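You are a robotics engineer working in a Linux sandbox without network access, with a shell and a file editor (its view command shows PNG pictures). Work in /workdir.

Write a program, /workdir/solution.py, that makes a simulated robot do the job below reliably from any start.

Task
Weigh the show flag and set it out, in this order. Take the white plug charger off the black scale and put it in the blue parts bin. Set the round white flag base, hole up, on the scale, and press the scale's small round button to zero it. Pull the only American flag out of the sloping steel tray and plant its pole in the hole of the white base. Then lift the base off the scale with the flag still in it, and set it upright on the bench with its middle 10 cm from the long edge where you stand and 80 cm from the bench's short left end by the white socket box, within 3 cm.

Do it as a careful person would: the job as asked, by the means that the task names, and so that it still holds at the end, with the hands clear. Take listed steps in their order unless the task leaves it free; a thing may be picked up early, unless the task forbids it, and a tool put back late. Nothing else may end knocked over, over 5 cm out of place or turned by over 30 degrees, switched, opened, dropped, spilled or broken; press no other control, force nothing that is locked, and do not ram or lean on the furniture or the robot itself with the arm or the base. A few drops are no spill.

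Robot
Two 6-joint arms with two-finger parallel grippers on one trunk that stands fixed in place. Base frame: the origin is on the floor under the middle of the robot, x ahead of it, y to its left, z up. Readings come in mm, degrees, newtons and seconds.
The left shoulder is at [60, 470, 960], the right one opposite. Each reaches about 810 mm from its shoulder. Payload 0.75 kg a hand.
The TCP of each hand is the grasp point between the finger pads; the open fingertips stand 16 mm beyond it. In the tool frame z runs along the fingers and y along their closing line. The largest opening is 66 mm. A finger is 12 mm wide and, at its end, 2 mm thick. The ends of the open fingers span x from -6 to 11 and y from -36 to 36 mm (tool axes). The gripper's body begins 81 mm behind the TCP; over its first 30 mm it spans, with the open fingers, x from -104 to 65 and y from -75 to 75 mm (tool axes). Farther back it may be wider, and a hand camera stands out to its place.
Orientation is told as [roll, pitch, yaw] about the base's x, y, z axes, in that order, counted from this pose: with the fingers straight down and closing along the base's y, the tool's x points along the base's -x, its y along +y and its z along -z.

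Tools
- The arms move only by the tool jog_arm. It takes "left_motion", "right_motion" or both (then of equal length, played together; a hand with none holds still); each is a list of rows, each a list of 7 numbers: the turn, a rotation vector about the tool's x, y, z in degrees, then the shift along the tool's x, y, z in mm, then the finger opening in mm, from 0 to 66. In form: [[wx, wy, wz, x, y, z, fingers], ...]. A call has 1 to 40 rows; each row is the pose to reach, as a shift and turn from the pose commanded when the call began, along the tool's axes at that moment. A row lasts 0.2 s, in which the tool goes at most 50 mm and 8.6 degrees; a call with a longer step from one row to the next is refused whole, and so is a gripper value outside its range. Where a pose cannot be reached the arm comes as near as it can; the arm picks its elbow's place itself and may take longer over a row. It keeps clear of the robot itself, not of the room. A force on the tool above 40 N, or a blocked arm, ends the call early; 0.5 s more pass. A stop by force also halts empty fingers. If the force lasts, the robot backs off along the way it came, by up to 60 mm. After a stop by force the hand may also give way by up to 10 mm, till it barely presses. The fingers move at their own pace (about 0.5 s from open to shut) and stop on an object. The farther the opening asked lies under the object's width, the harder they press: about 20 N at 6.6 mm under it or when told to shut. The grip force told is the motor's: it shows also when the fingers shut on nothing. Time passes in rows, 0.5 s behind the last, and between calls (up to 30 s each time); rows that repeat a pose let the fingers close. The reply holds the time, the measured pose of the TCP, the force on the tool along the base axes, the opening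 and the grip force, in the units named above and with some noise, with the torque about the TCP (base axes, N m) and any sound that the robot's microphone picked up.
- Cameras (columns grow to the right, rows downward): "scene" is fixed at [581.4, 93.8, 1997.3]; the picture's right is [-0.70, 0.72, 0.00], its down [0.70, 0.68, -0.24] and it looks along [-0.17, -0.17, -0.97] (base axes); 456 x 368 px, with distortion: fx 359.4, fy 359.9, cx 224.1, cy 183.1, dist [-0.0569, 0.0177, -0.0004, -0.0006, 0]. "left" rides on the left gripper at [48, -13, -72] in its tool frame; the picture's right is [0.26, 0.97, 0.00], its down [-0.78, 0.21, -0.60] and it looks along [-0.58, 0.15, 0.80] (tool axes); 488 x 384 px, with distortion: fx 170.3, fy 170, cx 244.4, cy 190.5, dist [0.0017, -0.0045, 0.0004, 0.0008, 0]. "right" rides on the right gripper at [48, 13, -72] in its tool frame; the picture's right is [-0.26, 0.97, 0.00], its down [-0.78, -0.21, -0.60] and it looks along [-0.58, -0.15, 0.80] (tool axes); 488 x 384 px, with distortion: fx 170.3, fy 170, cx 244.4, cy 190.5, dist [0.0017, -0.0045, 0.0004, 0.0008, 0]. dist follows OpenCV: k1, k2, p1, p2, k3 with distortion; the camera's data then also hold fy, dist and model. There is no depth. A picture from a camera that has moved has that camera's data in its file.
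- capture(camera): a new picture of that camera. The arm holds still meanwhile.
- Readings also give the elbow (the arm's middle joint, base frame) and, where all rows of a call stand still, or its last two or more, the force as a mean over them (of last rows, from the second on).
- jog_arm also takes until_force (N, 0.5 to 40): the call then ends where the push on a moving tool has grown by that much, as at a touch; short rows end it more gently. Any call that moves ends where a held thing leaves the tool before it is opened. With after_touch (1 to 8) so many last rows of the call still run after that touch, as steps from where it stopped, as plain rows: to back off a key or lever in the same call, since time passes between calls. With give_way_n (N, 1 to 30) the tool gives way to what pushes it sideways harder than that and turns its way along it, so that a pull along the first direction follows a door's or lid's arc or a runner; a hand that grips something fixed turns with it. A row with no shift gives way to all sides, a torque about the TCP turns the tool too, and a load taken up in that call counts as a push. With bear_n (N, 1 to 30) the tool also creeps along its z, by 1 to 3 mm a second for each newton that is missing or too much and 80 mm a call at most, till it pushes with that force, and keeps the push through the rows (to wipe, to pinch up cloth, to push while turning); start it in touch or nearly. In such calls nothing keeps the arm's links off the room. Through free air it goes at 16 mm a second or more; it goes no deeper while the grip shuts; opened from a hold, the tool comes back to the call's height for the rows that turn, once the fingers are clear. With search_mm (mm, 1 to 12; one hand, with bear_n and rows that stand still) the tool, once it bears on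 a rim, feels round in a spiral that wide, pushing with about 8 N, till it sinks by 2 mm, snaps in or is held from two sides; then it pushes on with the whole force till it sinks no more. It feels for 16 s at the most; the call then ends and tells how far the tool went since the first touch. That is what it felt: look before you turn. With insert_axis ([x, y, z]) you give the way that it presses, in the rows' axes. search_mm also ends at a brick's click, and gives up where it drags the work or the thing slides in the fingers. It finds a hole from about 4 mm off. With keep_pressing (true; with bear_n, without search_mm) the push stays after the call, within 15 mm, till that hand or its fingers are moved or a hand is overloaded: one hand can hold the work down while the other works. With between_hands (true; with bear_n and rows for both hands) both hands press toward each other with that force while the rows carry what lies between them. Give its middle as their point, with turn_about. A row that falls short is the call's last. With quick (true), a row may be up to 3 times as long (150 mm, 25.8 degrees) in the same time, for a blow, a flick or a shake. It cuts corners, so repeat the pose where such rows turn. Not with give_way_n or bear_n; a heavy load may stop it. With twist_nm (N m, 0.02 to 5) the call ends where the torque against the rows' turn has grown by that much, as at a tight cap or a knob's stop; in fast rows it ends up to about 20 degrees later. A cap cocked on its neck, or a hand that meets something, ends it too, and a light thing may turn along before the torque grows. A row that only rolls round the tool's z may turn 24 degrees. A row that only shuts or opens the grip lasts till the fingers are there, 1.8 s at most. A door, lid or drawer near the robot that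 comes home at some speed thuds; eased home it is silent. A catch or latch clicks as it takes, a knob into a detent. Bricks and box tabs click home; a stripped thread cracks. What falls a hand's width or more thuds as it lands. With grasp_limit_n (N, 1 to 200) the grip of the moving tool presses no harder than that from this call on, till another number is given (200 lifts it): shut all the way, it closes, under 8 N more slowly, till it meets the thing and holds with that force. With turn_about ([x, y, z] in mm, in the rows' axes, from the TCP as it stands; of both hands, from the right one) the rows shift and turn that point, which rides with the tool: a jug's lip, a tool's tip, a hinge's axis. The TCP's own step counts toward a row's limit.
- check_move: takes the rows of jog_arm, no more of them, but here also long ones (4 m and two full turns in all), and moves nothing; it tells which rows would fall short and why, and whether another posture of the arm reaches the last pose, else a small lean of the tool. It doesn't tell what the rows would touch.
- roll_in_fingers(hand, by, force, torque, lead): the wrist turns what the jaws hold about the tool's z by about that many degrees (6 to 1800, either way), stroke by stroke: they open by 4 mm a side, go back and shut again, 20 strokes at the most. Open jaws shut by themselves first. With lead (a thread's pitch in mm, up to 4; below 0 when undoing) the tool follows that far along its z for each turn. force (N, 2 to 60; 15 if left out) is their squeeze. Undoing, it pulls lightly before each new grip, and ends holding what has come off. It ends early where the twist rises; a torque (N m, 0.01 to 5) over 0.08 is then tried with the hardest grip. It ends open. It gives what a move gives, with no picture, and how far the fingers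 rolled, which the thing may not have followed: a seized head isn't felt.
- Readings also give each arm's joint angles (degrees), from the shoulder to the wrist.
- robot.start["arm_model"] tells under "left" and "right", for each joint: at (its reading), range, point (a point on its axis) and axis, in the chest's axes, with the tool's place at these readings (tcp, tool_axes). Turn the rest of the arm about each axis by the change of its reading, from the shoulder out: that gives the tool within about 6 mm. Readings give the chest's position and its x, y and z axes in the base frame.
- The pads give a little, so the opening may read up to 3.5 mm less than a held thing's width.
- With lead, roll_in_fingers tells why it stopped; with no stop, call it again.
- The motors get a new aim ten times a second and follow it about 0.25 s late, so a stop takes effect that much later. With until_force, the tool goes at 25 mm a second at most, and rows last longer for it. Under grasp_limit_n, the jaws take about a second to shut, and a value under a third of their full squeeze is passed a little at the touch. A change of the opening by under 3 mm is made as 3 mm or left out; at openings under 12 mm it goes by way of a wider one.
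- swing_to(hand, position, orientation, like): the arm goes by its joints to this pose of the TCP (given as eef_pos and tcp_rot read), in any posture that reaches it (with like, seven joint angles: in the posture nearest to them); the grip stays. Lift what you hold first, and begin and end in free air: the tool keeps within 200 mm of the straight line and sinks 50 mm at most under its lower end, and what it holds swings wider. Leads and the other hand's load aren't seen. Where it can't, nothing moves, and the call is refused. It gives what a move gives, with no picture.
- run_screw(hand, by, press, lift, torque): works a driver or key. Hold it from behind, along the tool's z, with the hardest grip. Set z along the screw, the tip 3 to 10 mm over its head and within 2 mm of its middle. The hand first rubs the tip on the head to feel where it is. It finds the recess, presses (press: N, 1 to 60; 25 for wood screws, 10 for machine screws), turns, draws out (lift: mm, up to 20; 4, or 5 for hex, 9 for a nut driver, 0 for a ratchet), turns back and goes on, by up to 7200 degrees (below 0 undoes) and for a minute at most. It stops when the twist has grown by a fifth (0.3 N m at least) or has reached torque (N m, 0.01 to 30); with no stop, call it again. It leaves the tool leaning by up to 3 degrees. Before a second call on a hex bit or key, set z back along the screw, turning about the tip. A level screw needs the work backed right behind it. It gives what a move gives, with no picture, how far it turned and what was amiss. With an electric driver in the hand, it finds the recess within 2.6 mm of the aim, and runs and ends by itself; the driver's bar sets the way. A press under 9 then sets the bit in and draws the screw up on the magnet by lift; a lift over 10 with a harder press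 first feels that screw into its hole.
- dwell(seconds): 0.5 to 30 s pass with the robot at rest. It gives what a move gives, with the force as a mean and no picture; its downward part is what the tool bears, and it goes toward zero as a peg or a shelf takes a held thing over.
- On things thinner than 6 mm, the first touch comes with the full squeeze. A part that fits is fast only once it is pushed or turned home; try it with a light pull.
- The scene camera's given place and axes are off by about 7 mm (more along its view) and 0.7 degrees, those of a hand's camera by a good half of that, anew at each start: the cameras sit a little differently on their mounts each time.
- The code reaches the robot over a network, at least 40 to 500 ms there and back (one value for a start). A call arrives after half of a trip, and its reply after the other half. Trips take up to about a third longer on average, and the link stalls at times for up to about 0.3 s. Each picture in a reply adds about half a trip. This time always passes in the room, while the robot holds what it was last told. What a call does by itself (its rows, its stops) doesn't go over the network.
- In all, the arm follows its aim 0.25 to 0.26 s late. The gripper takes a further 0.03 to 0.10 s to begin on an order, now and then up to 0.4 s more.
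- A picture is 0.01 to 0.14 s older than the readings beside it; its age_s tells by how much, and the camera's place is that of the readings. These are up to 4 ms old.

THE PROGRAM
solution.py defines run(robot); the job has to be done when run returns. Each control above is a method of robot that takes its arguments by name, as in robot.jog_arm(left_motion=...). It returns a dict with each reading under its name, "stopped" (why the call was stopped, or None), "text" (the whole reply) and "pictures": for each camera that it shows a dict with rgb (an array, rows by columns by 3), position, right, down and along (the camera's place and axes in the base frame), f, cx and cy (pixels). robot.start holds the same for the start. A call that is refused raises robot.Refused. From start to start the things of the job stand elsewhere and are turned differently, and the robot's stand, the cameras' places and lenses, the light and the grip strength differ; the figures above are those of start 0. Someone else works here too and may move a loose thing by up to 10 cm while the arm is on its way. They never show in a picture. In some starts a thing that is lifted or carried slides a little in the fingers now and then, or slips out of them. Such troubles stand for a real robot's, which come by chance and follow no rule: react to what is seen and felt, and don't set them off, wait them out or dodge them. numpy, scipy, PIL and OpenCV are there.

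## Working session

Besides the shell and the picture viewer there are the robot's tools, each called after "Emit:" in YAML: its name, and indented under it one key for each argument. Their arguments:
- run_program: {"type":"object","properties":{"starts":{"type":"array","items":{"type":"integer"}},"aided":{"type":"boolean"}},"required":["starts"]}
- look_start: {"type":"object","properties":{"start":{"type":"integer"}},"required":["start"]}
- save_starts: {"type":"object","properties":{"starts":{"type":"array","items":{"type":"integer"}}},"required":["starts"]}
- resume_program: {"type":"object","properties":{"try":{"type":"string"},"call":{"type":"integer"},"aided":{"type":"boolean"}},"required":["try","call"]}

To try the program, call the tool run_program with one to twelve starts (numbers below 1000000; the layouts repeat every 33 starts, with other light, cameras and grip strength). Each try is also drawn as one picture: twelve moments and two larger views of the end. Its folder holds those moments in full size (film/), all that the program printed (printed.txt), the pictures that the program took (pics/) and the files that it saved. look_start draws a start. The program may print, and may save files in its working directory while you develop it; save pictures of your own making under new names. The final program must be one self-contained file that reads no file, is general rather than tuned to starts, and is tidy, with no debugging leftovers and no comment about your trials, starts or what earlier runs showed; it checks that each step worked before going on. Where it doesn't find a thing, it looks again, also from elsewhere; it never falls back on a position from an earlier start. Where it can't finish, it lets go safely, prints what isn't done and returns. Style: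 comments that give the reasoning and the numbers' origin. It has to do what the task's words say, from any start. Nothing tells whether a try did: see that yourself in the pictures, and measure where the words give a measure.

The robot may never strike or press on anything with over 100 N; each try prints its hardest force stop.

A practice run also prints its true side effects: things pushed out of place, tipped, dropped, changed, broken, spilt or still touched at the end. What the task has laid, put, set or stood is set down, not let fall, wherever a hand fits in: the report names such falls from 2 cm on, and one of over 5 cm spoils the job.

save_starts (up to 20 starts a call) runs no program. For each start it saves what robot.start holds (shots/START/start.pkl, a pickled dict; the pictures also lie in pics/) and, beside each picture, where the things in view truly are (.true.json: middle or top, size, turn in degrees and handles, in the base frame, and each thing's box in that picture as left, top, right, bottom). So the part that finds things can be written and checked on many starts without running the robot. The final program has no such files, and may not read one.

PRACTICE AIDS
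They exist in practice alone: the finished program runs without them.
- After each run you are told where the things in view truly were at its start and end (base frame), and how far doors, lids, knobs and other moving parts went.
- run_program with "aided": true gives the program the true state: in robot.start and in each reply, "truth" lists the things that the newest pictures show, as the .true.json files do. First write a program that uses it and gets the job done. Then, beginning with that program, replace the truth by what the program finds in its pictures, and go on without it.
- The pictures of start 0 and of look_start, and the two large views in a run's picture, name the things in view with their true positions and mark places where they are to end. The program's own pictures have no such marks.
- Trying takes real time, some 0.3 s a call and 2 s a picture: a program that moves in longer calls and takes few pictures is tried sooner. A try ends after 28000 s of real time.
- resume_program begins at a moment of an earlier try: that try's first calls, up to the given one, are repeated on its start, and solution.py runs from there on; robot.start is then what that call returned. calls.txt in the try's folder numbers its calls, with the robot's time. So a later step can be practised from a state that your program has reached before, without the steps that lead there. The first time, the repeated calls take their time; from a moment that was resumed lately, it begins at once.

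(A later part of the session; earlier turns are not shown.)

```bash
cd /workdir && wc -l src/*.py && cat build.py && cat src/10_kin.py src/20_world.py
```

```text
   158 src/10_kin.py
   266 src/20_world.py
   152 src/30_view.py
   313 src/35_find.py
   155 src/40_calib.py
   185 src/50_arm.py
   260 src/70_cell.py
   185 src/80_move.py
   285 src/85_flag.py
   202 src/90_job.py
  2161 total
import glob, sys, re
src=''.join(open(f).read() for f in sorted(glob.glob('/workdir/src/[0-9]*.py')))
if not sys.argv[1:]: src=''.join(l for l in src.splitlines(True) if not l.rstrip().endswith('# DEV'))
for extra in sys.argv[1:]:
    src+='\n\n'+open(f'/workdir/dev/{extra}.py').read()
open('/workdir/solution.py','w').write(src.rstrip()+'\n')
import itertools
from dataclasses import dataclass, replace

import cv2
import numpy as np
from scipy.ndimage import maximum_filter
from scipy.optimize import least_squares
from scipy.spatial.distance import cdist
from scipy.spatial.transform import Rotation

# Lengths are in mm and angles in degrees, in the robot's base frame unless a comment says otherwise.
SIDES = ("left", "right")
OTHER = {"left": "right", "right": "left"}
UP = np.array([0.0, 0.0, 1.0])


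class Setback(Exception):
    """Something did not go as planned: a move was stopped, a thing slipped, or it is not where it was."""


# ---------------------------------------------------------------------------------------------
# Poses and the arms' kinematics
# ---------------------------------------------------------------------------------------------

# Link lengths, joint senses and ranges as robot.start["arm_model"] gives them.
SHOULDER = {"left": np.array([60.0, 470.0, 960.0]), "right": np.array([60.0, -470.0, 960.0])}
SENSE = {"left": np.array([-1, 1, 1, -1, 1, -1.0]), "right": np.ones(6)}
UPPER_ARM, FOREARM, HAND = np.array([59.55, 0.0, 300.0]), 300.0, 199.8
# The ranges used for planning keep 6 degrees off the joints' ends, and keep the elbow and the wrist
# bent: stretched out, either one is singular and the arm no longer follows a straight line.
JOINT_LOW = np.array([-110, -95, 36, -168, 14, -168.0])
JOINT_HIGH = np.array([110, 64, 165, 168, 120, 168.0])
# About how far the hand's outer parts travel for one degree of each joint, in mm.
JOINT_LEVER = np.array([10, 10, 7, 3, 3.5, 2.0])


def unit(v):
    v = np.asarray(v, float)
    return v / np.linalg.norm(v, axis=-1, keepdims=True)


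def wrap(degrees, period=360):
    return (degrees + period / 2) % period - period / 2


def bearing(v):
    """The direction of a vector on the floor plan, from x toward y."""
    return np.degrees(np.arctan2(v[..., 1], v[..., 0]))


def shift(offset):
    """The pose (a 4 x 4 matrix) that only shifts; like all pose functions, it takes stacks too."""
    offset = np.asarray(offset, float)
    pose = np.tile(np.eye(4), offset.shape[:-1] + (1, 1))
    pose[..., :3, 3] = offset
    return pose


def turn(axis, degrees):
    """The pose that only turns, about the axis "x", "y" or "z"."""
    angle = np.radians(degrees)
    i, j = {"x": (1, 2), "y": (2, 0), "z": (0, 1)}[axis]
    pose = np.tile(np.eye(4), np.shape(angle) + (1, 1))
    pose[..., i, i] = pose[..., j, j] = np.cos(angle)
    pose[..., j, i], pose[..., i, j] = np.sin(angle), -np.sin(angle)
    return pose


def swivel(rotation_vector):
    """The pose that only turns, by a rotation vector in degrees."""
    rotation_vector = np.asarray(rotation_vector, float)
    pose = np.tile(np.eye(4), rotation_vector.shape[:-1] + (1, 1))
    pose[..., :3, :3] = Rotation.from_rotvec(rotation_vector, degrees=True).as_matrix()
    return pose


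def turn_of(pose):
    """The rotation vector of a pose, in degrees."""
    return Rotation.from_matrix(pose[..., :3, :3]).as_rotvec(degrees=True)


def pos(pose):
    return pose[..., :3, 3]


def apply(pose, points):
    """Points (n x 3) given in a pose's own axes, in the axes that the pose is given in."""
    return np.asarray(points, float) @ np.swapaxes(pose[..., :3, :3], -1, -2) + pos(pose)[..., None, :]


def inverse(pose):
    return np.linalg.inv(pose)


def aim(azimuth, tilt, roll=0.0):
    """A tool whose fingers lean by tilt from straight down toward azimuth.

    With no roll the fingers close along a level line and the hand's camera is on the underside.
    """
    return turn("z", azimuth) @ turn("y", 180.0 - np.asarray(tilt)) @ turn("z", roll)


def backed(pose, distance):
    """A tool pose drawn back along its fingers."""
    return pose @ shift([0, 0, -distance])


def raised(pose, height):
    return shift(height * UP) @ pose


def blend(first, last, shares):
    """Poses on the straight way from one pose to another."""
    shares = np.asarray(shares, float)[:, None]
    poses = first @ swivel(shares * turn_of(inverse(first) @ last))
    poses[:, :3, 3] = pos(first) + shares * (pos(last) - pos(first))
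    return poses


def links(side, joints):
    """The elbow's place, the wrist's place and the tool's pose at these joint angles."""
    q = np.moveaxis(np.asarray(joints, float), -1, 0)
    elbow = shift(SHOULDER[side]) @ turn("z", q[0]) @ turn("y", q[1]) @ shift(UPPER_ARM)
    wrist = elbow @ turn("y", q[2]) @ shift(FOREARM * UP)
    tool = wrist @ turn("z", q[3]) @ turn("y", q[4]) @ turn("z", q[5]) @ shift(HAND * UP)
    return pos(elbow), pos(wrist), tool


def tool_at(side, joints):
    return links(side, joints)[2]


def joints_for(side, pose):
    """The joint angles for a tool pose, elbow up and wrist bent forward; NaN where out of reach."""
    wrist = pos(pose) - HAND * pose[..., :3, 2] - SHOULDER[side]
    upper, crank = np.linalg.norm(UPPER_ARM), np.degrees(np.arctan2(UPPER_ARM[0], UPPER_ARM[2]))
    span = np.linalg.norm(wrist, axis=-1)
    with np.errstate(invalid="ignore"):
        bend = np.degrees(np.arccos((span ** 2 - upper ** 2 - FOREARM ** 2) / (2 * upper * FOREARM)))
        rise = np.degrees(np.arccos((span ** 2 + upper ** 2 - FOREARM ** 2) / (2 * upper * span)))
        waist, elbow = bearing(wrist), bend + crank
        shoulder = np.degrees(np.arccos(wrist[..., 2] / span)) - rise - crank
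    hand = turn("y", -shoulder - elbow) @ turn("z", -waist) @ pose
    pitch = np.degrees(np.arccos(np.clip(hand[..., 2, 2], -1, 1)))
    roll = np.degrees(np.arctan2(hand[..., 2, 1], -hand[..., 2, 0]))
    return np.stack([waist, shoulder, elbow, bearing(hand[..., :3, 2]), pitch, roll], -1)


def wrist_reach(joints):
    """How far the wrist lies before the vertical through the shoulder."""
    shoulder, forearm = np.radians(joints[..., 1]), np.radians(joints[..., 1] + joints[..., 2])
    return UPPER_ARM[0] * np.cos(shoulder) + UPPER_ARM[2] * np.sin(shoulder) + FOREARM * np.sin(forearm)


def in_range(joints):
    return np.all((joints >= JOINT_LOW) & (joints <= JOINT_HIGH), axis=-1)


# ---------------------------------------------------------------------------------------------
# Shapes: the robot as balls, the room as boxes. Sizes were measured in the hand cameras' pictures.
# ---------------------------------------------------------------------------------------------

BENCH_TOP = 790.0
BENCH_SIZE = np.array([750.0, 1370.0])      # between the outer sides of its white edging
GOAL = np.array([100.0, -800.0, 0.0])       # the task's measures, from the bench's near left corner
TRAY = shift([206, -1100, 184]) @ turn("x", 13)     # from that corner: the socket in the tray's face

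# A thing's own axes start in the middle of its underside, with z up.
SCALE_HEIGHT = 18.0
PAN, BUTTON, DISPLAY = np.array([[18, 0, 18.0], [-86.5, -56, 21], [-86, 0, 18]])
HUB_HEIGHT, HOLE_WIDTH, HOLE_DEPTH = 32.0, 6.0, 25.0
CHARGER_WIDTH = 36.0        # its prongs show poorly, so room is left for them at both ends of its x
# The flag's axes start at the pole's foot, with z along the pole and the cloth toward x.
POLE_LENGTH, POLE_WIDTH, SOCKET_DEPTH, CLOTH_START = 278.0, 4.6, 28.0, 148.0

# Each ball is x, y, z and radius in tool axes. A finger's y counts outward from its pad.
FINGER_BALLS = np.array([
    [-1, 1, 12, 4], [5, 1, 12, 4], [-1, 4, 0, 6], [7, 4, 0, 6], [0, 8, -14, 9], [8, 8, -14, 9],
    [1, 12, -29, 12], [10, 12, -29, 12], [1, 15, -45, 14], [13, 15, -45, 14], [-1, 15, -60, 14],
    [20, 15, -60, 14], [5, 14, -74, 16.0]])
HAND_BALLS = np.array([
    [-8, -52, -102, 26], [-8, -18, -104, 28], [-8, 18, -104, 28], [-8, 52, -102, 26],     # rails
    [-4, 0, -138, 32], [0, 0, -170, 32], [30, 0, -96, 18],                                # wrist
    [-50, 0, -124, 22], [-84, -9, -110, 25], [-84, 9, -110, 25.0]])                       # top block
CAMERA_BALL = {"left": [53, -13, -80, 15], "right": [53, 13, -80, 15]}
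# Along the forearm from the wrist, and along the upper arm from the elbow: share of the way, radius.
FOREARM_BALLS = np.array([[0, 36], [.11, 34], [.22, 34], [.33, 34], [.45, 28], [.56, 28], [.67, 28],
                          [.8, 42], [1, 52]])
UPPER_ARM_BALLS = np.array([[.2, 45], [.4, 45], [.6, 45], [.8, 50], [1, 55]])
NO_BALLS = np.zeros((0, 4))


def ball_row(first, last, radius, count):
    return np.c_[np.linspace(first, last, count), np.full(count, float(radius))]


def moved_balls(pose, balls):
    centres = apply(pose, balls[:, :3])
    return np.concatenate([centres, np.broadcast_to(balls[:, 3:], centres.shape[:-1] + (1,))], -1)


def arm_balls(side, joints, gap, load=NO_BALLS):
    """The balls of an arm, and of what it holds (load, in tool axes), at these joint angles."""
    elbow, wrist, tool = links(side, joints)
    finger = FINGER_BALLS + [0, gap / 2, 0, 0]
    parts = [moved_balls(tool, np.vstack([finger, finger * [1, -1, 1, 1], HAND_BALLS,
                                          CAMERA_BALL[side], load]))]
    for first, last, balls in ((wrist, elbow, FOREARM_BALLS), (elbow, SHOULDER[side], UPPER_ARM_BALLS)):
        centres = first[..., None, :] + balls[:, :1] * (last - first)[..., None, :]
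        parts.append(np.concatenate([centres, np.broadcast_to(balls[:, 1:], centres.shape[:-1] + (1,))], -1))
    return np.concatenate(parts, -2)


def box(pose, x, y, z, rounding=0.0, soft=False):
    """A box that spans the ranges x, y and z of a pose's axes, with rounded edges.

    A soft one never counts as nearer than 10 mm: it is avoided, but brushed if there is no other way.
    """
    low, high = np.array([x, y, z], float).T
    halves = np.maximum((high - low) / 2 - rounding, 0)
    return inverse(pose @ shift((low + high) / 2)), halves, rounding, 10 if soft else -np.inf


def furniture_boxes(bench):
    """The bench with the tray bolted to it, and the space taken by what stands about on it."""
    tray = bench @ TRAY
    tip = tray @ shift([-146, 151, 0])
    slab = (-50, 4)                             # 45 thick, and some room for error in its place
    return [
        box(bench, (0, 750), (-1370, 0), (-300, 0)),
        box(bench, (-25, 310), (-1600, -1020), (0, 110)),               # the tray's legs
        box(tray, (-237, 86), (-420, 60), slab, 5),                     # its face
        box(tip @ turn("z", -17), (0, 222), (-90, 5), slab, 5),         # its pointed upper end
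        box(tip @ turn("z", 25.5), (-100, 0), (-70, 5), slab, 5),
        box(tray, (-237, -150), (40, 112), slab, 5),
        box(tray, (78, 88), (-420, 36), (0, 22)),                       # its far lip
        box(tray, (-36, 12), (-300, -88), (0, 72)),                     # the pins stuck in it
        box(bench, (395, 750), (-1370, 0), (0, 45)),                    # the back row of things
        box(bench, (405, 465), (-720, -630), (0, 105)),                 # ... with a block of needles
        box(bench, (-20, 520), (-175, 100), (0, 290)),                  # bottle, socket box, other flag
        box(bench, (-5, 155), (-350, -190), (-80, 55), 40),             # bowl
        box(bench, (240, 490), (-405, -175), (-80, 70), 40),            # turntable
        box(np.eye(4), (-300, 170), (-700, 700), (600, 835)),           # the robot's own base plate
    ]


def thing_boxes(name, pose):
    if name == "scale":
        return [box(pose, (-110, 110), (-85, 85), (0, SCALE_HEIGHT))]
    if name == "charger":
        return [box(pose, (-22, 22), (-18, 18), (0, 24)), box(pose, (-39, 39), (-12, 12), (9, 15))]
    if name == "base":
        return [box(pose, (-34, 34), (-34, 34), (0, 6)), box(pose, (-12, 12), (-12, 12), (0, HUB_HEIGHT))]
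    if name == "bin":
        return [box(pose, (-75, 75), (-50, -46), (0, 65)), box(pose, (-75, 75), (46, 50), (0, 65)),
                box(pose, (-75, -70), (-50, 50), (0, 65)), box(pose, (70, 75), (-50, 50), (0, 65)),
                box(pose, (-70, 70), (-46, 46), (0, 14))]               # the floor with loose parts
    if name == "pole":
        return [box(pose, (-3, 3), (-3, 3), (0, POLE_LENGTH), 3)]
    return [box(pose, (0, 50), (-12, 12), (CLOTH_START - 10, 255), 10, soft=True),      # the cloth,
            box(pose, (40, 112), (-45, 45), (108, 205), 25, soft=True)]                 # which droops outward


THING_BALLS = {
    "charger": np.array([[x, y, 12, radius] for y in (-6, 6)
                         for x, radius in ((-33, 6), (-11, 13), (0, 13), (11, 13), (33, 6))], float),
    "base": np.array([[30 * np.cos(a), 30 * np.sin(a), 5, 6] for a in np.arange(10) * np.pi / 5]),
    "pole": ball_row([0, 0, 4], [0, 0, POLE_LENGTH], 4, 18),
    "cloth": np.array([[30, 0, 165, 22], [25, 0, 220, 22], [70, 0, 145, 28], [70, 0, 190, 25],
                       [95, 28, 122, 20], [95, -28, 150, 20.0]]),
}


class Space:
    """The obstacles that one arm has to keep clear of, with its finger gap and what it holds."""

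    def __init__(self, side, gap, boxes, balls=NO_BALLS, load=NO_BALLS):
        self.side, self.gap, self.balls, self.load = side, gap, balls, load
        self.frames, self.halves, self.roundings, self.floors = (np.array(part) for part in zip(*boxes))

    def gaps(self, balls):
        """The distances from each box, and from the other arm as a whole, to some balls."""
        outside = np.maximum(np.abs(apply(self.frames, balls[:, :3])) - self.halves[:, None], 0)
        to_boxes = np.sqrt(np.einsum("bnk,bnk->bn", outside, outside)) - self.roundings[:, None]
        to_arm = (cdist(balls[:, :3], self.balls[:, :3]) - self.balls[:, 3]).min(1, initial=1e3)
        return np.vstack([to_boxes, to_arm]) - balls[:, 3]

    def distances(self, joints):
        """For each row of joint angles, the distance to each obstacle; -inf if out of range.

        The line above the shoulder counts as one: with the wrist near it, the arm loses its way.
        """
        rows = np.reshape(joints, (-1, 6))
        result = np.full((len(rows), len(self.frames) + 2), -np.inf)
        usable = np.flatnonzero(in_range(rows))
        result[usable, -1] = wrist_reach(rows[usable]) - 60
        for first in range(0, len(usable), 100):
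            part = usable[first:first + 100]
            apart = self.gaps(arm_balls(self.side, rows[part], self.gap, self.load).reshape(-1, 4))
            result[part, :-1] = np.maximum(apart.reshape(len(apart), len(part), -1).min(2).T, [*self.floors, -np.inf])
        return result.reshape(np.shape(joints)[:-1] + result.shape[1:])

    def in_sight(self, eye, target, size):
        """Whether no obstacle hides a place, leaving aside what lies within its size of it."""
        points = target + np.arange(size, np.linalg.norm(eye - target), 6)[:, None] * unit(eye - target)
        return not len(points) or self.gaps(np.c_[points, np.full(len(points), 4)]).min() > 0

    def clearance(self, joints):
        return self.distances(joints).min(-1)

    def strain(self, poses, least=1.0):
        """How awkward each tool pose is: about 1 for each near obstacle or nearly straight joint.

        It is infinite out of reach, and with less than the least clearance.
        """
        joints = joints_for(self.side, poses)
        apart = self.distances(joints)
        free = apart.min(-1) >= least
        q = np.moveaxis(joints, -1, 0)
        posture = (np.exp((JOINT_LOW[2] - q[2]) / 12) + np.exp((JOINT_LOW[4] - q[4]) / 10)
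                   + (q[3] / 170) ** 4 + (q[5] / 170) ** 4)
        return np.where(free, np.exp(-np.maximum(apart, 0) / 10).sum(-1) + posture, np.inf)

    def line_strain(self, poses, away, least=1.0):
        """The worst strain on the straight ways from the poses to where a shift puts them."""
        strain = self.strain(poses, least)
        away = np.broadcast_to(away, poses.shape[:-2] + (3,))
        for share in (0.15, 0.4, 0.7, 1.0):
            free = np.isfinite(strain)
            strain[free] = np.maximum(strain[free], self.strain(shift(share * away[free]) @ poses[free], least))
        return strain

    def approach_strain(self, poses, distance):
        """The same for coming straight along the fingers."""
        return self.line_strain(poses, -distance * poses[..., :3, 2])


# ---------------------------------------------------------------------------------------------
# Finding a way
# ---------------------------------------------------------------------------------------------

def find_path(first, last, low, high, lever, clearance, margin, rounds=600):
    """Corners of a free way between two states, by two random trees that grow together; or None.

    lever turns each coordinate into mm of travel. The margin tapers off toward an end that itself
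    lies nearer than that to an obstacle.
    """
    rng = np.random.default_rng(0)
    ends = np.array([first, last], float)
    slack = np.minimum(clearance(ends), margin) - 0.5
    if not np.isfinite(slack).all():
        return None

    def distance(a, b):
        return np.linalg.norm((a - b) * lever, axis=-1)

    def reach(a, b):
        """How far one gets from a toward b, and whether that is all the way."""
        states = np.linspace(a, b, int(distance(a, b) / 10) + 2)
        needed = np.minimum(margin, (slack + 0.1 * distance(states[:, None], ends)).min(1))
        blocked = np.flatnonzero(clearance(states) < needed)
        return (states[max(blocked[0] - 2, 0)], False) if len(blocked) else (b, True)

    def grow(tree, target, limit):
        nearest = int(np.argmin(distance(np.array([node for node, _ in tree]), target)))
        node = tree[nearest][0]
        share = min(1.0, limit / max(distance(node, target), 1e-9))
        state, arrived = reach(node, node + share * (target - node))
        if arrived or distance(state, node) > 5:
            tree.append((state, nearest))
        return arrived

    def branch(tree):
        states, index = [], len(tree) - 1
        while index is not None:
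            state, index = tree[index]
            states.append(state)
        return states

    if reach(*ends)[1]:
        return ends
    trees = [(ends[0], None)], [(ends[1], None)]
    for count in range(rounds):
        mine, theirs = trees[count % 2], trees[1 - count % 2]
        spread = (60 + 2 * count) / lever       # search near the straight way first
        between = ends[0] + rng.uniform() * (ends[1] - ends[0])
        size = len(mine)
        grow(mine, np.clip(between + spread * rng.normal(size=len(lever)), low, high), 200)
        if len(mine) > size and grow(theirs, mine[-1][0], np.inf):
            path = branch(trees[0])[::-1] + branch(trees[1])[1:]
            corners, at = [path[0]], 0
            while at < len(path) - 1:           # cut every corner that can be cut
                at = next(k for k in range(len(path) - 1, at, -1) if k == at + 1 or reach(path[at], path[k])[1])
                corners.append(path[at])
            return np.array(corners)
    return None


def joint_path(space, first, last, margin):
    """A free way between two postures as a list of legs (rows of joint angles), or None."""
    corners = find_path(first, last, JOINT_LOW, JOINT_HIGH, JOINT_LEVER, space.clearance, margin)
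    if corners is None:
        return None
    return [np.linspace(a, b, 30) for a, b in zip(corners, corners[1:])]


def upright_path(space, first, last, margin, ceiling):
    """The like between two tool poses, below a ceiling and with no more lean than lies between them."""
    lean = Rotation.align_vectors([UP], [first[:3, :3] @ last[2, :3]])[0].as_rotvec(degrees=True)
    heading = shift(-pos(first)) @ first
    swing = turn_of(last @ inverse(swivel(lean) @ heading))[2]

    def joints(states):     # x, y, z, the turn about the vertical, and the share of the lean
        return joints_for(space.side, shift(states[:, :3]) @ turn("z", states[:, 3]) @ swivel(states[:, 4:] * lean) @ heading)

    low, high = np.array([200, -900, BENCH_TOP, -120, 0]), np.array([850, 900, ceiling, 120, 1])
    corners = find_path(np.r_[pos(first), 0, 0], np.r_[pos(last), swing, 1], low, high,
                        np.array([1, 1, 1, 4, 1 + 4 * np.linalg.norm(lean)]),
                        lambda states: space.clearance(joints(states)), margin)
    if corners is None:
        return None
    return [joints(np.linspace(a, b, 60)) for a, b in zip(corners, corners[1:])]
```

```bash
cd /workdir && cat src/50_arm.py
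```

```text
# ---------------------------------------------------------------------------------------------
# Driving one arm
# ---------------------------------------------------------------------------------------------

WIDE = 66.0                                     # the fingers' largest opening
FAST, GENTLE, SLOW = 40.0, 22.0, 7.0            # top speeds in mm per row; jog_arm allows 50


class Arm:
    """Moves an arm along planned joint angles in spite of its sag and friction.

    All poses and angles that pass in and out are true ones; only the rows sent are the motors'.
    """

    def __init__(self, side, link):
        self.side, self.link = side, link
        self.gap = min(self.width, WIDE)                    # as last ordered
        self.command = read_pose(link.reply, side)          # rows count from here
        self.command_known = False
        self.lag_trim = np.zeros((2, 6))

    @property
    def errors(self):
        return self.link.calibration.joint_errors(self.side)

    @property
    def told_joints(self):
        """From the told pose, which is finer than the told angles, unless that is ambiguous."""
        rough = read_joints(self.link.reply, self.side)
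        fine = joints_for(self.side, read_pose(self.link.reply, self.side))
        return fine if np.abs(fine - rough).max() < 4 else rough

    @property
    def joints(self):
        return self.told_joints + self.errors

    @property
    def pose(self):
        return tool_at(self.side, self.joints)

    @property
    def width(self):
        return self.link.reply[self.side + "_finger_gap"]

    def lag_band(self, joints):
        """How far each joint rests from its command after turning forward, and after turning back.

        Measured by stepping each joint to and fro. The shoulder's figure grows with the arm's
        overhang; lag_trim holds what the moves of this run add to the figures.
        """
        elbow, wrist, _ = links(self.side, joints)
        overhang = sum(np.linalg.norm((point - SHOULDER[self.side])[:2]) for point in (elbow, wrist)) / 2
        band = np.array([[-0.17, 0.4, 0.15, -0.2, -0.2, -0.3],
                         [0.17, 0.83 + 0.0041 * overhang, 0.95, 0.2, 0.4, 0.3]]) + self.lag_trim
        return band[0], np.maximum(band[1], band[0])

    def sync(self):
        """At the start and after a stop the command is unknown: orders the present pose outright."""
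        if self.command_known:
            return
        joints = self.told_joints
        joints = joints - np.mean(self.lag_band(joints), 0)
        self.command = tool_at(self.side, joints)
        angles = Rotation.from_matrix((self.command @ aim(0, 0))[:3, :3]).as_euler("xyz", degrees=True)
        self.link.call("swing_to", hand=self.side, position=pos(self.command).tolist(), orientation=angles.tolist(),
                       like=np.insert(joints * SENSE[self.side], 2, 0).tolist())
        self.command_known = True

    def send(self, commands, **options):
        """Plays commanded poses as rows, with more rows put in where a step would be too long."""
        poses = [self.command]
        for pose in commands:
            step = inverse(poses[-1]) @ pose
            count = int(max(np.linalg.norm(pos(step)) / 48, np.linalg.norm(turn_of(step)) / 8.2)) + 1
            poses.extend(blend(poses[-1], pose, np.arange(1, count + 1) / count))
        for first in range(1, len(poses), 40):
            steps = inverse(self.command) @ np.array(poses[first:first + 40])
            rows = np.c_[turn_of(steps), pos(steps), np.full(len(steps), self.gap)]
            reply = self.link.call("jog_arm", **{self.side + "_motion": rows.tolist()}, **options)
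            self.command = self.command @ steps[-1]
            trouble = reply["stopped"] or next((words for words in reply if "out of reach" in words or "leant" in words), None)
            if trouble:
                self.command_known = False
                raise Setback(f"{self.side} arm: {trouble}")

    def follow(self, leg, speed, learn=False):
        """Goes from where the arm is along a leg of joint angles.

        With the elbow nearly straight, friction alone can read as 40 N and stop the arm. It then
        goes on more slowly.
        """
        for slowing in (1, 2, 4):
            try:
                return self._play(leg, speed / slowing, learn)
            except Setback as stop:
                if slowing == 4 or "force" not in str(stop) or self.joints[2] > 60:
                    raise
                leg = leg[np.argmin(np.linalg.norm((leg[:-1] - self.joints) * JOINT_LEVER, axis=1)):]

    def _play(self, leg, speed, learn):
        """Sends a leg as rows that ease in and out, and that lead each joint by its lag."""
        self.sync()
        leg = np.vstack([self.joints, leg[1:]]) - self.errors
        tools = tool_at(self.side, leg)
        steps = inverse(tools[:-1]) @ tools[1:]
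        travel = np.max([np.linalg.norm(pos(steps), axis=1), 6 * np.linalg.norm(turn_of(steps), axis=1),
                         4 * np.abs(np.diff(leg, axis=0)).max(1)], 0)
        travel *= np.interp(leg[1:, 2], [36, 55], [2.2, 1])     # stretched, friction reads as a large force
        along = np.r_[0, np.cumsum(travel + 1e-6)]
        count = int(max(1.6 * along[-1] / speed, np.sqrt(along[-1] / 2))) + 1
        marks = along[-1] * (1 - np.cos(np.pi * np.arange(count + 1) / count)) / 2
        wanted = np.array([np.interp(marks, along, angles) for angles in leg.T]).T
        # A joint that turns round stands still until its command has crossed the band of lag, so
        # the command crosses it within the first tenth of a degree.
        lag = np.nan_to_num(leg[0] - joints_for(self.side, self.command))
        commands = []
        for before, joints in zip(wanted, wanted[1:]):
            low, high = self.lag_band(joints)
            change = joints - before
            lag = np.where(change > 0, np.maximum(lag - 20 * change, np.minimum(low, lag + 20 * change)),
                           np.minimum(lag - 20 * change, np.maximum(high, lag + 20 * change)))
            commands.append(joints - lag)
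        self.send(tool_at(self.side, np.array(commands)))
        if learn:
            at_edge = np.abs(np.array([low, high]) - lag) < 0.02
            gain = np.array([0.5, 0.6, 0.6, 0.2, 0.4, 0.2])     # the roll joints read noisily
            self.lag_trim = np.clip(self.lag_trim + at_edge * gain * (self.told_joints - wanted[-1]), -1, 1)

    def glide(self, pose, speed=SLOW, learn=False):
        """Takes the tool straight to a pose."""
        leg = joints_for(self.side, blend(self.pose, pose, np.linspace(0, 1, 25)))
        if not np.isfinite(leg).all() or np.abs(np.diff(leg, axis=0)).max() > 25:
            raise Setback(f"the {self.side} arm has no straight way to {pos(pose).round()}")
        self.follow(leg, speed, learn)

    def settle(self, pose, within=1.5, speed=SLOW):
        """The same, and corrects what the readings then show to be missing."""
        for _ in range(4):
            self.glide(pose, speed, learn=True)
            if np.linalg.norm(pos(self.pose) - pos(pose)) < within:
                break

    def rest(self):
        """Takes the lead off the joints. With it, friction lets them creep on by some mm in ten seconds."""
        self.sync()
        joints = self.told_joints
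        self.send([tool_at(self.side, joints - np.mean(self.lag_band(joints), 0))])

    def press(self, force, back):
        """Pushes straight down till it bears with a force, then rises by back."""
        self.sync()
        down = -UP @ self.command[:3, :3]
        try:
            self.send([self.command] * 12, bear_n=force, insert_axis=down.tolist())
            self.send([raised(self.command, back * k / 4) for k in range(1, 5)])
        finally:
            self.command_known = False      # the robot has shifted it to make the force

    def fingers(self, gap, **options):
        self.sync()
        self.gap = float(np.clip(gap, 0, WIDE))
        self.send([self.command], **options)


class Link:
    """The calls to the robot, with its latest readings and the calibration that corrects them."""

    def __init__(self, robot):
        self.robot, self.reply, self.calibration = robot, robot.start, Calibration()
        self.clicks = 0         # how many the microphone has picked up

    def call(self, name, **arguments):
        try:
            self.reply = getattr(self.robot, name)(**arguments)
        except self.robot.Refused as refusal:
            raise Setback(f"{name} was refused: {refusal}") from None
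        self.clicks += "click" in str(self.reply.get("heard"))
        return self.reply

    def view(self, camera):
        view = View(camera, self.robot.capture(camera=camera)["pictures"][camera], self.reply)
        self.calibration.place([view])
        return view
```

```bash
cd /workdir && cat src/70_cell.py src/80_move.py
```

```text
# ---------------------------------------------------------------------------------------------
# The robot in its room: safe moves and looks
# ---------------------------------------------------------------------------------------------

# The share of an outline that lies on edges is 0.6 to 0.9 for the thing itself, and for chance
# clutter mostly under 0.3.
GOOD_FIT, POOR_FIT = 0.5, 0.3


def combos(*axes):
    """All combinations of the values on these axes, as one flat array per axis."""
    return [values.ravel() for values in np.meshgrid(*axes, indexing="ij")]


def cheapest(costs):
    """The index of the least cost in an array of any shape."""
    return np.unravel_index(np.argmin(costs), np.shape(costs))


def pointing(target, azimuth, tilt, distance, roll=0.0):
    """Tool poses that point at a target, which the hand's camera then sees just clear of the fingers."""
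    distance = np.asarray(distance, float)
    return shift(target) @ aim(azimuth, tilt, roll) @ shift(np.stack([0 * distance - 8, 0 * distance, -distance], -1))


class Cell:
    """Both arms, and what is known of the things around them."""

    def __init__(self, robot):
        self.link = Link(robot)
        self.arms = {side: Arm(side, self.link) for side in SIDES}
        self.bench = None
        self.things = {}                                # name: pose, of what stands free
        self.held = {side: {} for side in SIDES}        # name: pose in the tool's axes
        self.lost = set()                               # things whose noted pose is only a guess
        self.setbacks = 0                               # in the present step
        self.rng = np.random.default_rng(0)

    def varied(self, costs):
        """After a setback chance has a say in each choice, so that a plan that failed is not just repeated."""
        return costs + self.rng.uniform(0, 0.5 * self.setbacks, np.shape(costs))

    def space(self, side, without=(), gap=None, planning=False):
        """The obstacles for an arm; when planning ahead, without its load and the other arm."""
        boxes = furniture_boxes(self.bench)
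        for name, pose in self.things.items():
            if name not in without:
                boxes += thing_boxes(name, pose)
        if "scale" not in self.things:
            # Until the things are found, the tray's place is rough too, and the flag stands in it.
            boxes += [box(self.bench, (-40, 400), (-1000, -150), (0, 70)),
                      box(self.bench @ TRAY, (-125, 25), (-110, 25), (0, 260))]
        gap = self.arms[side].width if gap is None else gap
        if planning:
            return Space(side, gap, boxes)
        other = self.arms[OTHER[side]]
        return Space(side, gap, boxes, arm_balls(other.side, other.joints, other.width, self.load(other.side)),
                     self.load(side))

    def load(self, side, names=THING_BALLS):
        return np.vstack([NO_BALLS] + [moved_balls(pose, THING_BALLS[name])
                                       for name, pose in self.held[side].items() if name in names])

    def holder(self, name):
        return next((side for side in SIDES if name in self.held[side]), None)

    def attach(self, side, names):
        for name in names:
            self.held[side][name] = inverse(self.arms[side].pose) @ self.things.pop(name)

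    def detach(self, side):
        """Notes that a hand has let go. The charger or the base then stands level on the bench or the scale."""
        poses, self.held[side] = {name: self.arms[side].pose @ pose for name, pose in self.held[side].items()}, {}
        landing = np.eye(4)
        for name in {"charger", "base"} & set(poses):
            pose = poses[name]
            floor = BENCH_TOP + SCALE_HEIGHT * self.on_scale(pos(pose))
            landing = shift([*pos(pose)[:2], floor]) @ turn("z", bearing(pose[:3, 0])) @ inverse(pose)
        self.things.update({name: landing @ pose for name, pose in poses.items()})

    # Moves

    def travel(self, side, pose, margin=22.0, speed=FAST):
        """Takes a hand to a pose by any free way."""
        arm = self.arms[side]
        start, goal = np.clip(arm.joints, JOINT_LOW, JOINT_HIGH), joints_for(side, pose)
        for room in (margin, 0.7 * margin, 0.4 * margin):
            legs = joint_path(self.space(side), start, goal, room)
            if legs:
                for leg in legs:
                    arm.follow(leg, speed if room == margin else GENTLE)
                return
        raise Setback(f"the {side} arm finds no free way to {pos(pose).round()}")

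    def carry(self, side, pose):
        """The same with what it holds kept upright, and as low as the things in the way allow.

        Should it slip, it then lands on its underside. The base with the flag goes slowly, or the
        hand would run on into the pole.
        """
        arm, held = self.arms[side], self.held[side]
        start = tool_at(side, np.clip(arm.joints, JOINT_LOW + 0.3, JOINT_HIGH - 0.3))
        for headroom, margin in ((10, 14), (70, 14), (70, 7), (200, 7)):
            legs = upright_path(self.space(side), start, pose, margin, max(start[2, 3], pose[2, 3]) + headroom)
            if legs:
                for leg in legs:
                    arm.follow(leg, 1.3 * SLOW if "base" in held and "pole" in held else GENTLE)
                return
        if "base" in held:
            raise Setback(f"the {side} arm finds no way to carry the base to {pos(pose).round()}")
        self.travel(side, pose, speed=GENTLE)

    def park(self, side):
        """Folds an arm up above its shoulder, turned a little outward, away from the other's work."""
        joints = np.array([10 if side == "left" else -10, -38, 95, 0, 100, 0])
        if np.abs(self.arms[side].joints - joints).max() > 6:
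            self.travel(side, tool_at(side, joints), margin=35)

    # Looks

    def view(self, camera):
        view = self.link.view(camera)
        for side in SIDES:
            view.hide_balls(moved_balls(self.arms[side].pose, self.load(side, ("charger", "base"))), 3)
        if camera == "scene" and "cloth" in self.things:
            view.hide_balls(moved_balls(self.things["cloth"], THING_BALLS["cloth"]))
        return view

    def eye(self, side):
        return apply(self.arms[side].pose, [CAMERA_BALL[side][:3]])[0]

    def viewpoints(self, side, target, distance, tilts, size, unlike, reserved):
        """Poses with a free sight of a place, the best first, and their costs.

        They lie at about that distance and, if there is room, in other directions than the eyes given.
        They also keep clear of the reserved balls, where the other arm is going to be.
        """
        azimuth, tilt, far, roll = combos(np.arange(-180, 180, 15), tilts, distance * np.array([1, 1.3, 1.7, 2.2, 3]),
                                          [0, -60, 60, 180])
        poses = pointing(target, azimuth, tilt, far, roll)
        eyes = apply(poses, [CAMERA_BALL[side][:3]])[:, 0]
        space = self.space(side)
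        space.balls = np.vstack([space.balls, reserved - [0, 0, 0, 10]])
        cost = self.varied(space.strain(poses, 25) + 2 * np.log(far / distance) + np.abs(roll) / 300)
        for eye in unlike:
            cost += 6 * (unit((eyes - target)[:, :2]) @ unit((eye - target)[:2])) ** 2
        return ((poses[k], cost[k]) for k in np.argsort(cost)[:np.isfinite(cost).sum()]
                if space.in_sight(eyes[k], target, size))

    def go_look(self, sides, target, distance=110.0, tilts=(0, 15, 30, 45), size=60.0, unlike=(), reserved=NO_BALLS):
        """Points whichever of these hands gets the best view at a place, and tells which."""
        best = [(*first, side) for side in sides
                if (first := next(self.viewpoints(side, target, distance, tilts, size, unlike, reserved), None))]
        if not best:
            raise Setback(f"no hand can get a look at {np.round(target)}")
        pose, _, side = min(best, key=lambda option: option[1])
        self.travel(side, pose, 25)
        return side

    def look_at(self, *arguments, **options):
        return self.view(self.go_look(*arguments, **options))

    def survey_poses(self, side, count):
        """Poses that look at the bench's front strip, with the wrist bent in many different ways."""
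        tries, rng = 4000, self.rng
        spots = apply(self.bench, rng.uniform([60, -860, 0], [380, -400, 0], (tries, 3)))
        distance = rng.uniform(130, 380, tries)
        poses = pointing(spots, bearing(spots - SHOULDER[side]) + rng.uniform(-70, 70, tries),
                         rng.uniform(-15, 50, tries), distance, rng.uniform(-150, 150, tries))
        joints = joints_for(side, poses)
        free = self.space(side, planning=True).clearance(joints) > 55
        free &= ((joints > [-80, -35, 48, -110, 25, -150]) & (joints < [80, 70, 145, 110, 115, 150])).all(1)
        if free.sum() < count:
            raise Setback(f"the {side} hand has too few places to look from")
        poses, joints, worth = poses[free], joints[free], distance[free] ** -0.7
        spread = joints / [25, 30, 50, 45, 30, 70]
        chosen = [int(np.argmax(worth))]
        while len(chosen) < count:
            chosen.append(int(np.argmax(cdist(spread, spread[chosen]).min(1) * worth)))
        tour, here = [], self.arms[side].joints
        while chosen:
            chosen.sort(key=lambda k: -np.linalg.norm((joints[k] - here) * JOINT_LEVER))
            tour.append(chosen.pop())
            here = joints[tour[-1]]
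        return poses[tour]

    # Keeping track of the things

    def on_scale(self, point):
        return "scale" in self.things and (np.abs(apply(inverse(self.things["scale"]), [point])[0, :2]) < [108, 84]).all()

    def relocate(self, name, pose):
        """Notes a thing's new pose; what stands on the scale or in the base has gone with it."""
        old = self.things.get(name, pose)
        if name == "base":
            pose = pose @ turn("z", bearing((inverse(pose) @ old)[:3, 0]))      # pictures don't tell its heading
        riders = [rider for rider, place in self.things.items() if rider in THING_BALLS and (
            name == "scale" and self.on_scale(pos(place)) or name == "base" and np.linalg.norm(pos(place) - pos(old)) < 15)]
        self.things.update({rider: pose @ inverse(old) @ self.things[rider] for rider in riders})
        self.things[name] = pose
        self.lost.discard(name)

    def search(self, name, views, middle, reach):
        """Looks for a thing near a place, on the bench or on the scale; tells whether it was found."""
        look, area = APPEARANCES[name], middle[:2, None] + np.outer(np.broadcast_to(reach, 2), [-1, 1])
        floors = (0.0, SCALE_HEIGHT) if name in THING_BALLS else (0.0,)
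        guesses = [pose for floor in floors for pose in likely_poses(look, views, area, BENCH_TOP + floor)
                   if len(floors) == 1 or self.on_scale(pos(pose)) == (floor > 0)]
        if name == "base" and name in self.lost:
            guesses += likely_leans(views, self.things["scale"])
        fits = [fit for guess in guesses if (fit := fit_outline(look, views, guess))[1] >= GOOD_FIT]
        if fits:
            self.relocate(name, max(fits, key=lambda fit: fit[1])[0])
        return bool(fits)

    def refit(self, name, views):
        """Tells whether the views show a thing where it was last known, and if so refines its pose."""
        pose, share = fit_outline(APPEARANCES[name], views, self.things[name])
        if share >= GOOD_FIT:
            self.relocate(name, pose)
        return share >= GOOD_FIT

    def is_missing(self, name, view):
        return fit_outline(APPEARANCES[name], [view], self.things[name])[1] < POOR_FIT

    def watch(self):
        """Someone may move things at any time: looks for those that the scene camera misses at their place."""
        scene = self.view("scene")
        for name in APPEARANCES:
            if name in self.things and (name in self.lost or self.is_missing(name, scene)):
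                self.look_for(name)

    def look_for(self, name):
        """Finds a thing within 130 mm of where it was last known, with new looks from changing directions."""
        sides = [side for side in SIDES if not self.held[side]]
        self.lost.add(name)
        print('   look_for', name)  # DEV
        views = []
        for distance in (110, 110, 200, 300):
            views.append(self.look_at(sides, pos(self.things[name]), distance, size=90, unlike=[v.eye for v in views]))
            if self.refit(name, views[-1:]) or len(views) > 1 and self.search(name, views, pos(self.things[name]), 130):
                return
        raise Setback(f"the {name} is not to be seen")

    def make_sure(self, side, name):
        """With a hand poised at a thing, tells the small move that its pose needs; a setback if it is a large one."""
        arm, planned = self.arms[side], self.things[name]
        poised, own, scene = arm.pose, self.view(side), self.view("scene")
        if self.is_missing(name, scene) or not (self.refit(name, [own]) or self.refit(name, [scene])):
            self.look_for(name)         # glare or the hand itself may only have hidden it
        change = inverse(planned) @ self.things[name]
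        if np.linalg.norm(pos(change)) > 10 or np.linalg.norm(turn_of(change)) > 10:
            raise Setback(f"the {name} has been moved")
        if not self.held[OTHER[side]]:
            self.park(OTHER[side])
        if np.linalg.norm(pos(arm.pose) - pos(poised)) > 5:
            self.travel(side, poised)
        return self.things[name] @ inverse(planned)


# ---------------------------------------------------------------------------------------------
# Picking things up and setting them down
# ---------------------------------------------------------------------------------------------

HOVER = 55.0                # how far before a grip the hand stops for a last look
EMPTY = 0.9                 # on nothing the fingers read as ordered; shut on the flag's pole, 1.5 mm more at least
HEADINGS = turn("z", np.arange(0, 360, 5))


@dataclass
class Handling:
    """The ways to pick a thing up."""

    names: tuple            # the thing, and what comes along with it
    grips: np.ndarray       # tool poses in its own axes
    guises: np.ndarray      # poses, in its own axes, that the fingers may take it to have
    penalties: np.ndarray   # what each guise costs
    width: float            # between the fingers
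    release: float          # the opening that lets it go
    round: bool             # whether any heading is as good as another


def charger_handling():
    """Across its body, from either end; if need be a little off its middle or askew."""
    azimuth, tilt, roll = combos([0, 180], [0, 12, 24, 35, 45, 55], [0, 180])
    askew, along = combos([0, -10, 10, -20, 20], [0, -6, 6])
    return Handling(("charger",), backed(raised(aim(azimuth, tilt, roll), 14), 4),
                    shift(np.outer(along, [1, 0, 0])) @ turn("z", askew), (askew / 10) ** 2 + abs(along) / 30,
                    CHARGER_WIDTH, 46, False)


def base_handling(with_flag):
    """By its hub, as the disc is wider than the hand opens. Past a flag the hand has to lean far."""
    tilts = np.array([58, 63] if with_flag else [15, 30, 42, 52, 60])
    return Handling(("base", "pole", "cloth") if with_flag else ("base",), backed(raised(aim(0 * tilts, tilts), 24), 8),
                    HEADINGS, np.zeros(len(HEADINGS)), 22, 56, True)


def flip_costs(side, tools, joints):
    """What it costs to get between tool poses and a posture: a wrist that has to flip over makes a wide detour."""
    return np.nan_to_num(np.abs(joints_for(side, tools) - joints)[..., 3]) / 60


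@dataclass
class Destination:
    """Where a thing may be set down."""

    poses: np.ndarray
    costs: np.ndarray
    lift: float             # from how high it is lowered
    final: bool = True


class Mover(Cell):
    """Plans and carries out transfers, by way of a free spot on the bench where no one arm can do it."""

    def site_strain(self, side, way, poses, lift, taking):
        """The strain, for each pose of a thing and each grip, of taking it up or setting it down."""
        space = self.space(side, way.names[:2] if taking else way.names, WIDE if taking else way.release, True)
        tools = poses[..., None, :, :] @ way.grips
        strain = space.line_strain(tools, lift * UP)
        if taking or way.round:
            free = np.isfinite(strain)
            strain[free] = np.maximum(strain[free], space.approach_strain(tools[free], HOVER))
        return strain

    def setting_costs(self, side, way, destination):
        return self.site_strain(side, way, destination.poses, destination.lift, False) + destination.costs[:, None]

    def crowding(self, poses, names):
        """How near things at each of these poses come to others on the bench: about 1 where they touch."""
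        balls = moved_balls(poses, np.vstack([THING_BALLS[name] for name in names]))
        room = self.space("left", names, planning=True).gaps(balls.reshape(-1, 4))[1:].min(0)
        return np.exp(-room.reshape(balls.shape[:-1]).min(-1) / 20)

    def free_spots(self, names):
        """Spots on the bench's front strip with room for a thing and the fingers round it."""
        x, y = combos(np.arange(55, 340, 35), np.arange(-930, -350, 35))
        spots = apply(self.bench, np.c_[x, y, 0 * x])
        return spots[self.space("left", names, planning=True).gaps(np.c_[spots + 30 * UP, 0 * x])[1:].min(0) > 55]

    def stopovers(self, way, destination):
        """Free spots on the bench, each at the cost of going on from there with the better arm."""
        spots = self.free_spots(way.names)
        spots = spots[np.argsort(np.linalg.norm(spots[:, :2] - [450, 0], axis=1))[:24]]     # both arms reach there
        poses = shift(spots)[:, None] @ HEADINGS[::1 if way.round else 3]
        onward = np.min([(self.site_strain(side, way, poses, 30, True)
                          + self.setting_costs(side, way, destination).min(0)).min(-1) for side in SIDES], 0)
        if way.round:
            onward[:] = onward.min(1, keepdims=True, initial=np.inf)
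        useful = np.isfinite(onward)
        return Destination(poses[useful], onward[useful] + 1, 30, final=False)

    def plan_transfer(self, way, destination):
        """The arm, the grip (as a handling with only that one) and the destination for a thing's next move."""
        guises = self.things[way.names[0]] @ way.guises
        taking = np.array([(self.site_strain(side, way, guises, 30, True) + way.penalties[:, None]).min(0)
                           for side in SIDES])
        best = (np.inf,)
        for direct in (True, False):
            place = destination if direct else self.stopovers(way, destination)
            costs = self.varied(taking + [self.setting_costs(side, way, place).min(0, initial=np.inf) for side in SIDES])
            if costs.min() < best[0]:
                side, grip = cheapest(costs)
                best = costs.min(), SIDES[side], replace(way, grips=way.grips[[grip]]), place
            if best[0] < 6:     # no way with a stopover costs less
                break
        if len(best) == 1:
            raise Setback(f"no arm can move the {way.names[0]} from where it is")
        return best[1:]

    def take(self, side, way, destination):
        """Grips a thing, in the one way given and ready for its destination, and lifts it a little."""
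        arm, name = self.arms[side], way.names[0]
        self.park(OTHER[side])
        arm.fingers(WIDE)
        guises = self.things[name] @ way.guises
        costs = self.site_strain(side, way, guises, 30, True)[:, 0] + way.penalties
        last = destination.poses[np.argmin(self.setting_costs(side, way, destination))] @ way.grips[0]
        costs += flip_costs(side, guises @ way.grips[0], joints_for(side, last))
        tool = guises[np.argmin(self.varied(costs))] @ way.grips[0]
        self.travel(side, backed(tool, HOVER))
        tool = self.make_sure(side, name) @ tool
        arm.settle(backed(tool, 25), 2)
        arm.settle(tool, 2)
        arm.fingers(way.width - 11)     # the full squeeze; shut, they would snap onto the pole if the base slipped
        if not -6 < arm.width - way.width < 8:
            raise Setback(f"the fingers shut to {arm.width:.0f} mm, not on the {name}")
        self.attach(side, way.names)
        arm.glide(raised(arm.pose, 30))

    def set_down(self, side, way, destination, support=None):
        """Carries what a hand holds to the best place of a destination, lowers it and lets go."""
        arm, name = self.arms[side], way.names[0]
        way = replace(way, grips=inverse(self.held[side][name])[None])
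        costs = self.setting_costs(side, way, destination)[:, 0]
        if not np.isfinite(costs).any():
            raise Setback(f"the {side} arm cannot set the {name} down there")
        tools = destination.poses @ way.grips[0]
        costs += np.linalg.norm(turn_of(inverse(arm.pose) @ tools), axis=1) / 200 + flip_costs(side, tools, arm.joints)
        tool = tools[np.argmin(self.varied(costs))]
        self.carry(side, raised(tool, destination.lift))
        if support:
            tool = self.make_sure(side, support) @ tool
        arm.settle(raised(tool, 12), 2)
        if abs(arm.width - way.width) > 8:
            raise Setback(f"the {name} is no longer between the fingers")
        arm.glide(raised(tool, -1.5))       # the soft arm then rests it with a newton or two
        arm.fingers(way.release)
        self.detach(side)
        arm.glide(backed(tool, HOVER) if way.round else raised(tool, destination.lift))

    def bring(self, way, destination, support=None):
        """Moves a thing to a destination, from where it stands or from the hand that holds it."""
        name = way.names[0]
        while True:
            side, place = self.holder(name), destination
            if side is None:
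                side, chosen, place = self.plan_transfer(way, destination)
                self.take(side, chosen, place)
            else:
                chosen = replace(way, grips=inverse(self.held[side][name])[None])
                if not np.isfinite(self.setting_costs(side, chosen, place)).any():
                    place = self.stopovers(way, destination)
            self.set_down(side, way, place, support if place.final else None)
            if place.final:
                return side
            self.park(side)

    def recover(self):
        """After a setback: notes what has left the fingers, and draws empty hands clear."""
        for side, arm in self.arms.items():
            held = self.held[side]
            if held and arm.width < arm.gap + EMPTY:
                self.detach(side)
                self.lost.update(held)
            if not self.held[side] and self.bench is not None:
                arm.fingers(max(arm.gap, min(arm.width + 25, WIDE)))
                ways = [backed(arm.pose, HOVER), raised(arm.pose, HOVER), raised(backed(arm.pose, 35), 35)]
                room = [self.space(side).clearance(joints_for(side, blend(arm.pose, way, [0, .3, .6, 1]))) for way in ways]
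                best = int(np.argmax([along[1:].sum() for along in room]))
                if room[best][0] < min(15, room[best][-1]):
                    arm.glide(ways[best])
```

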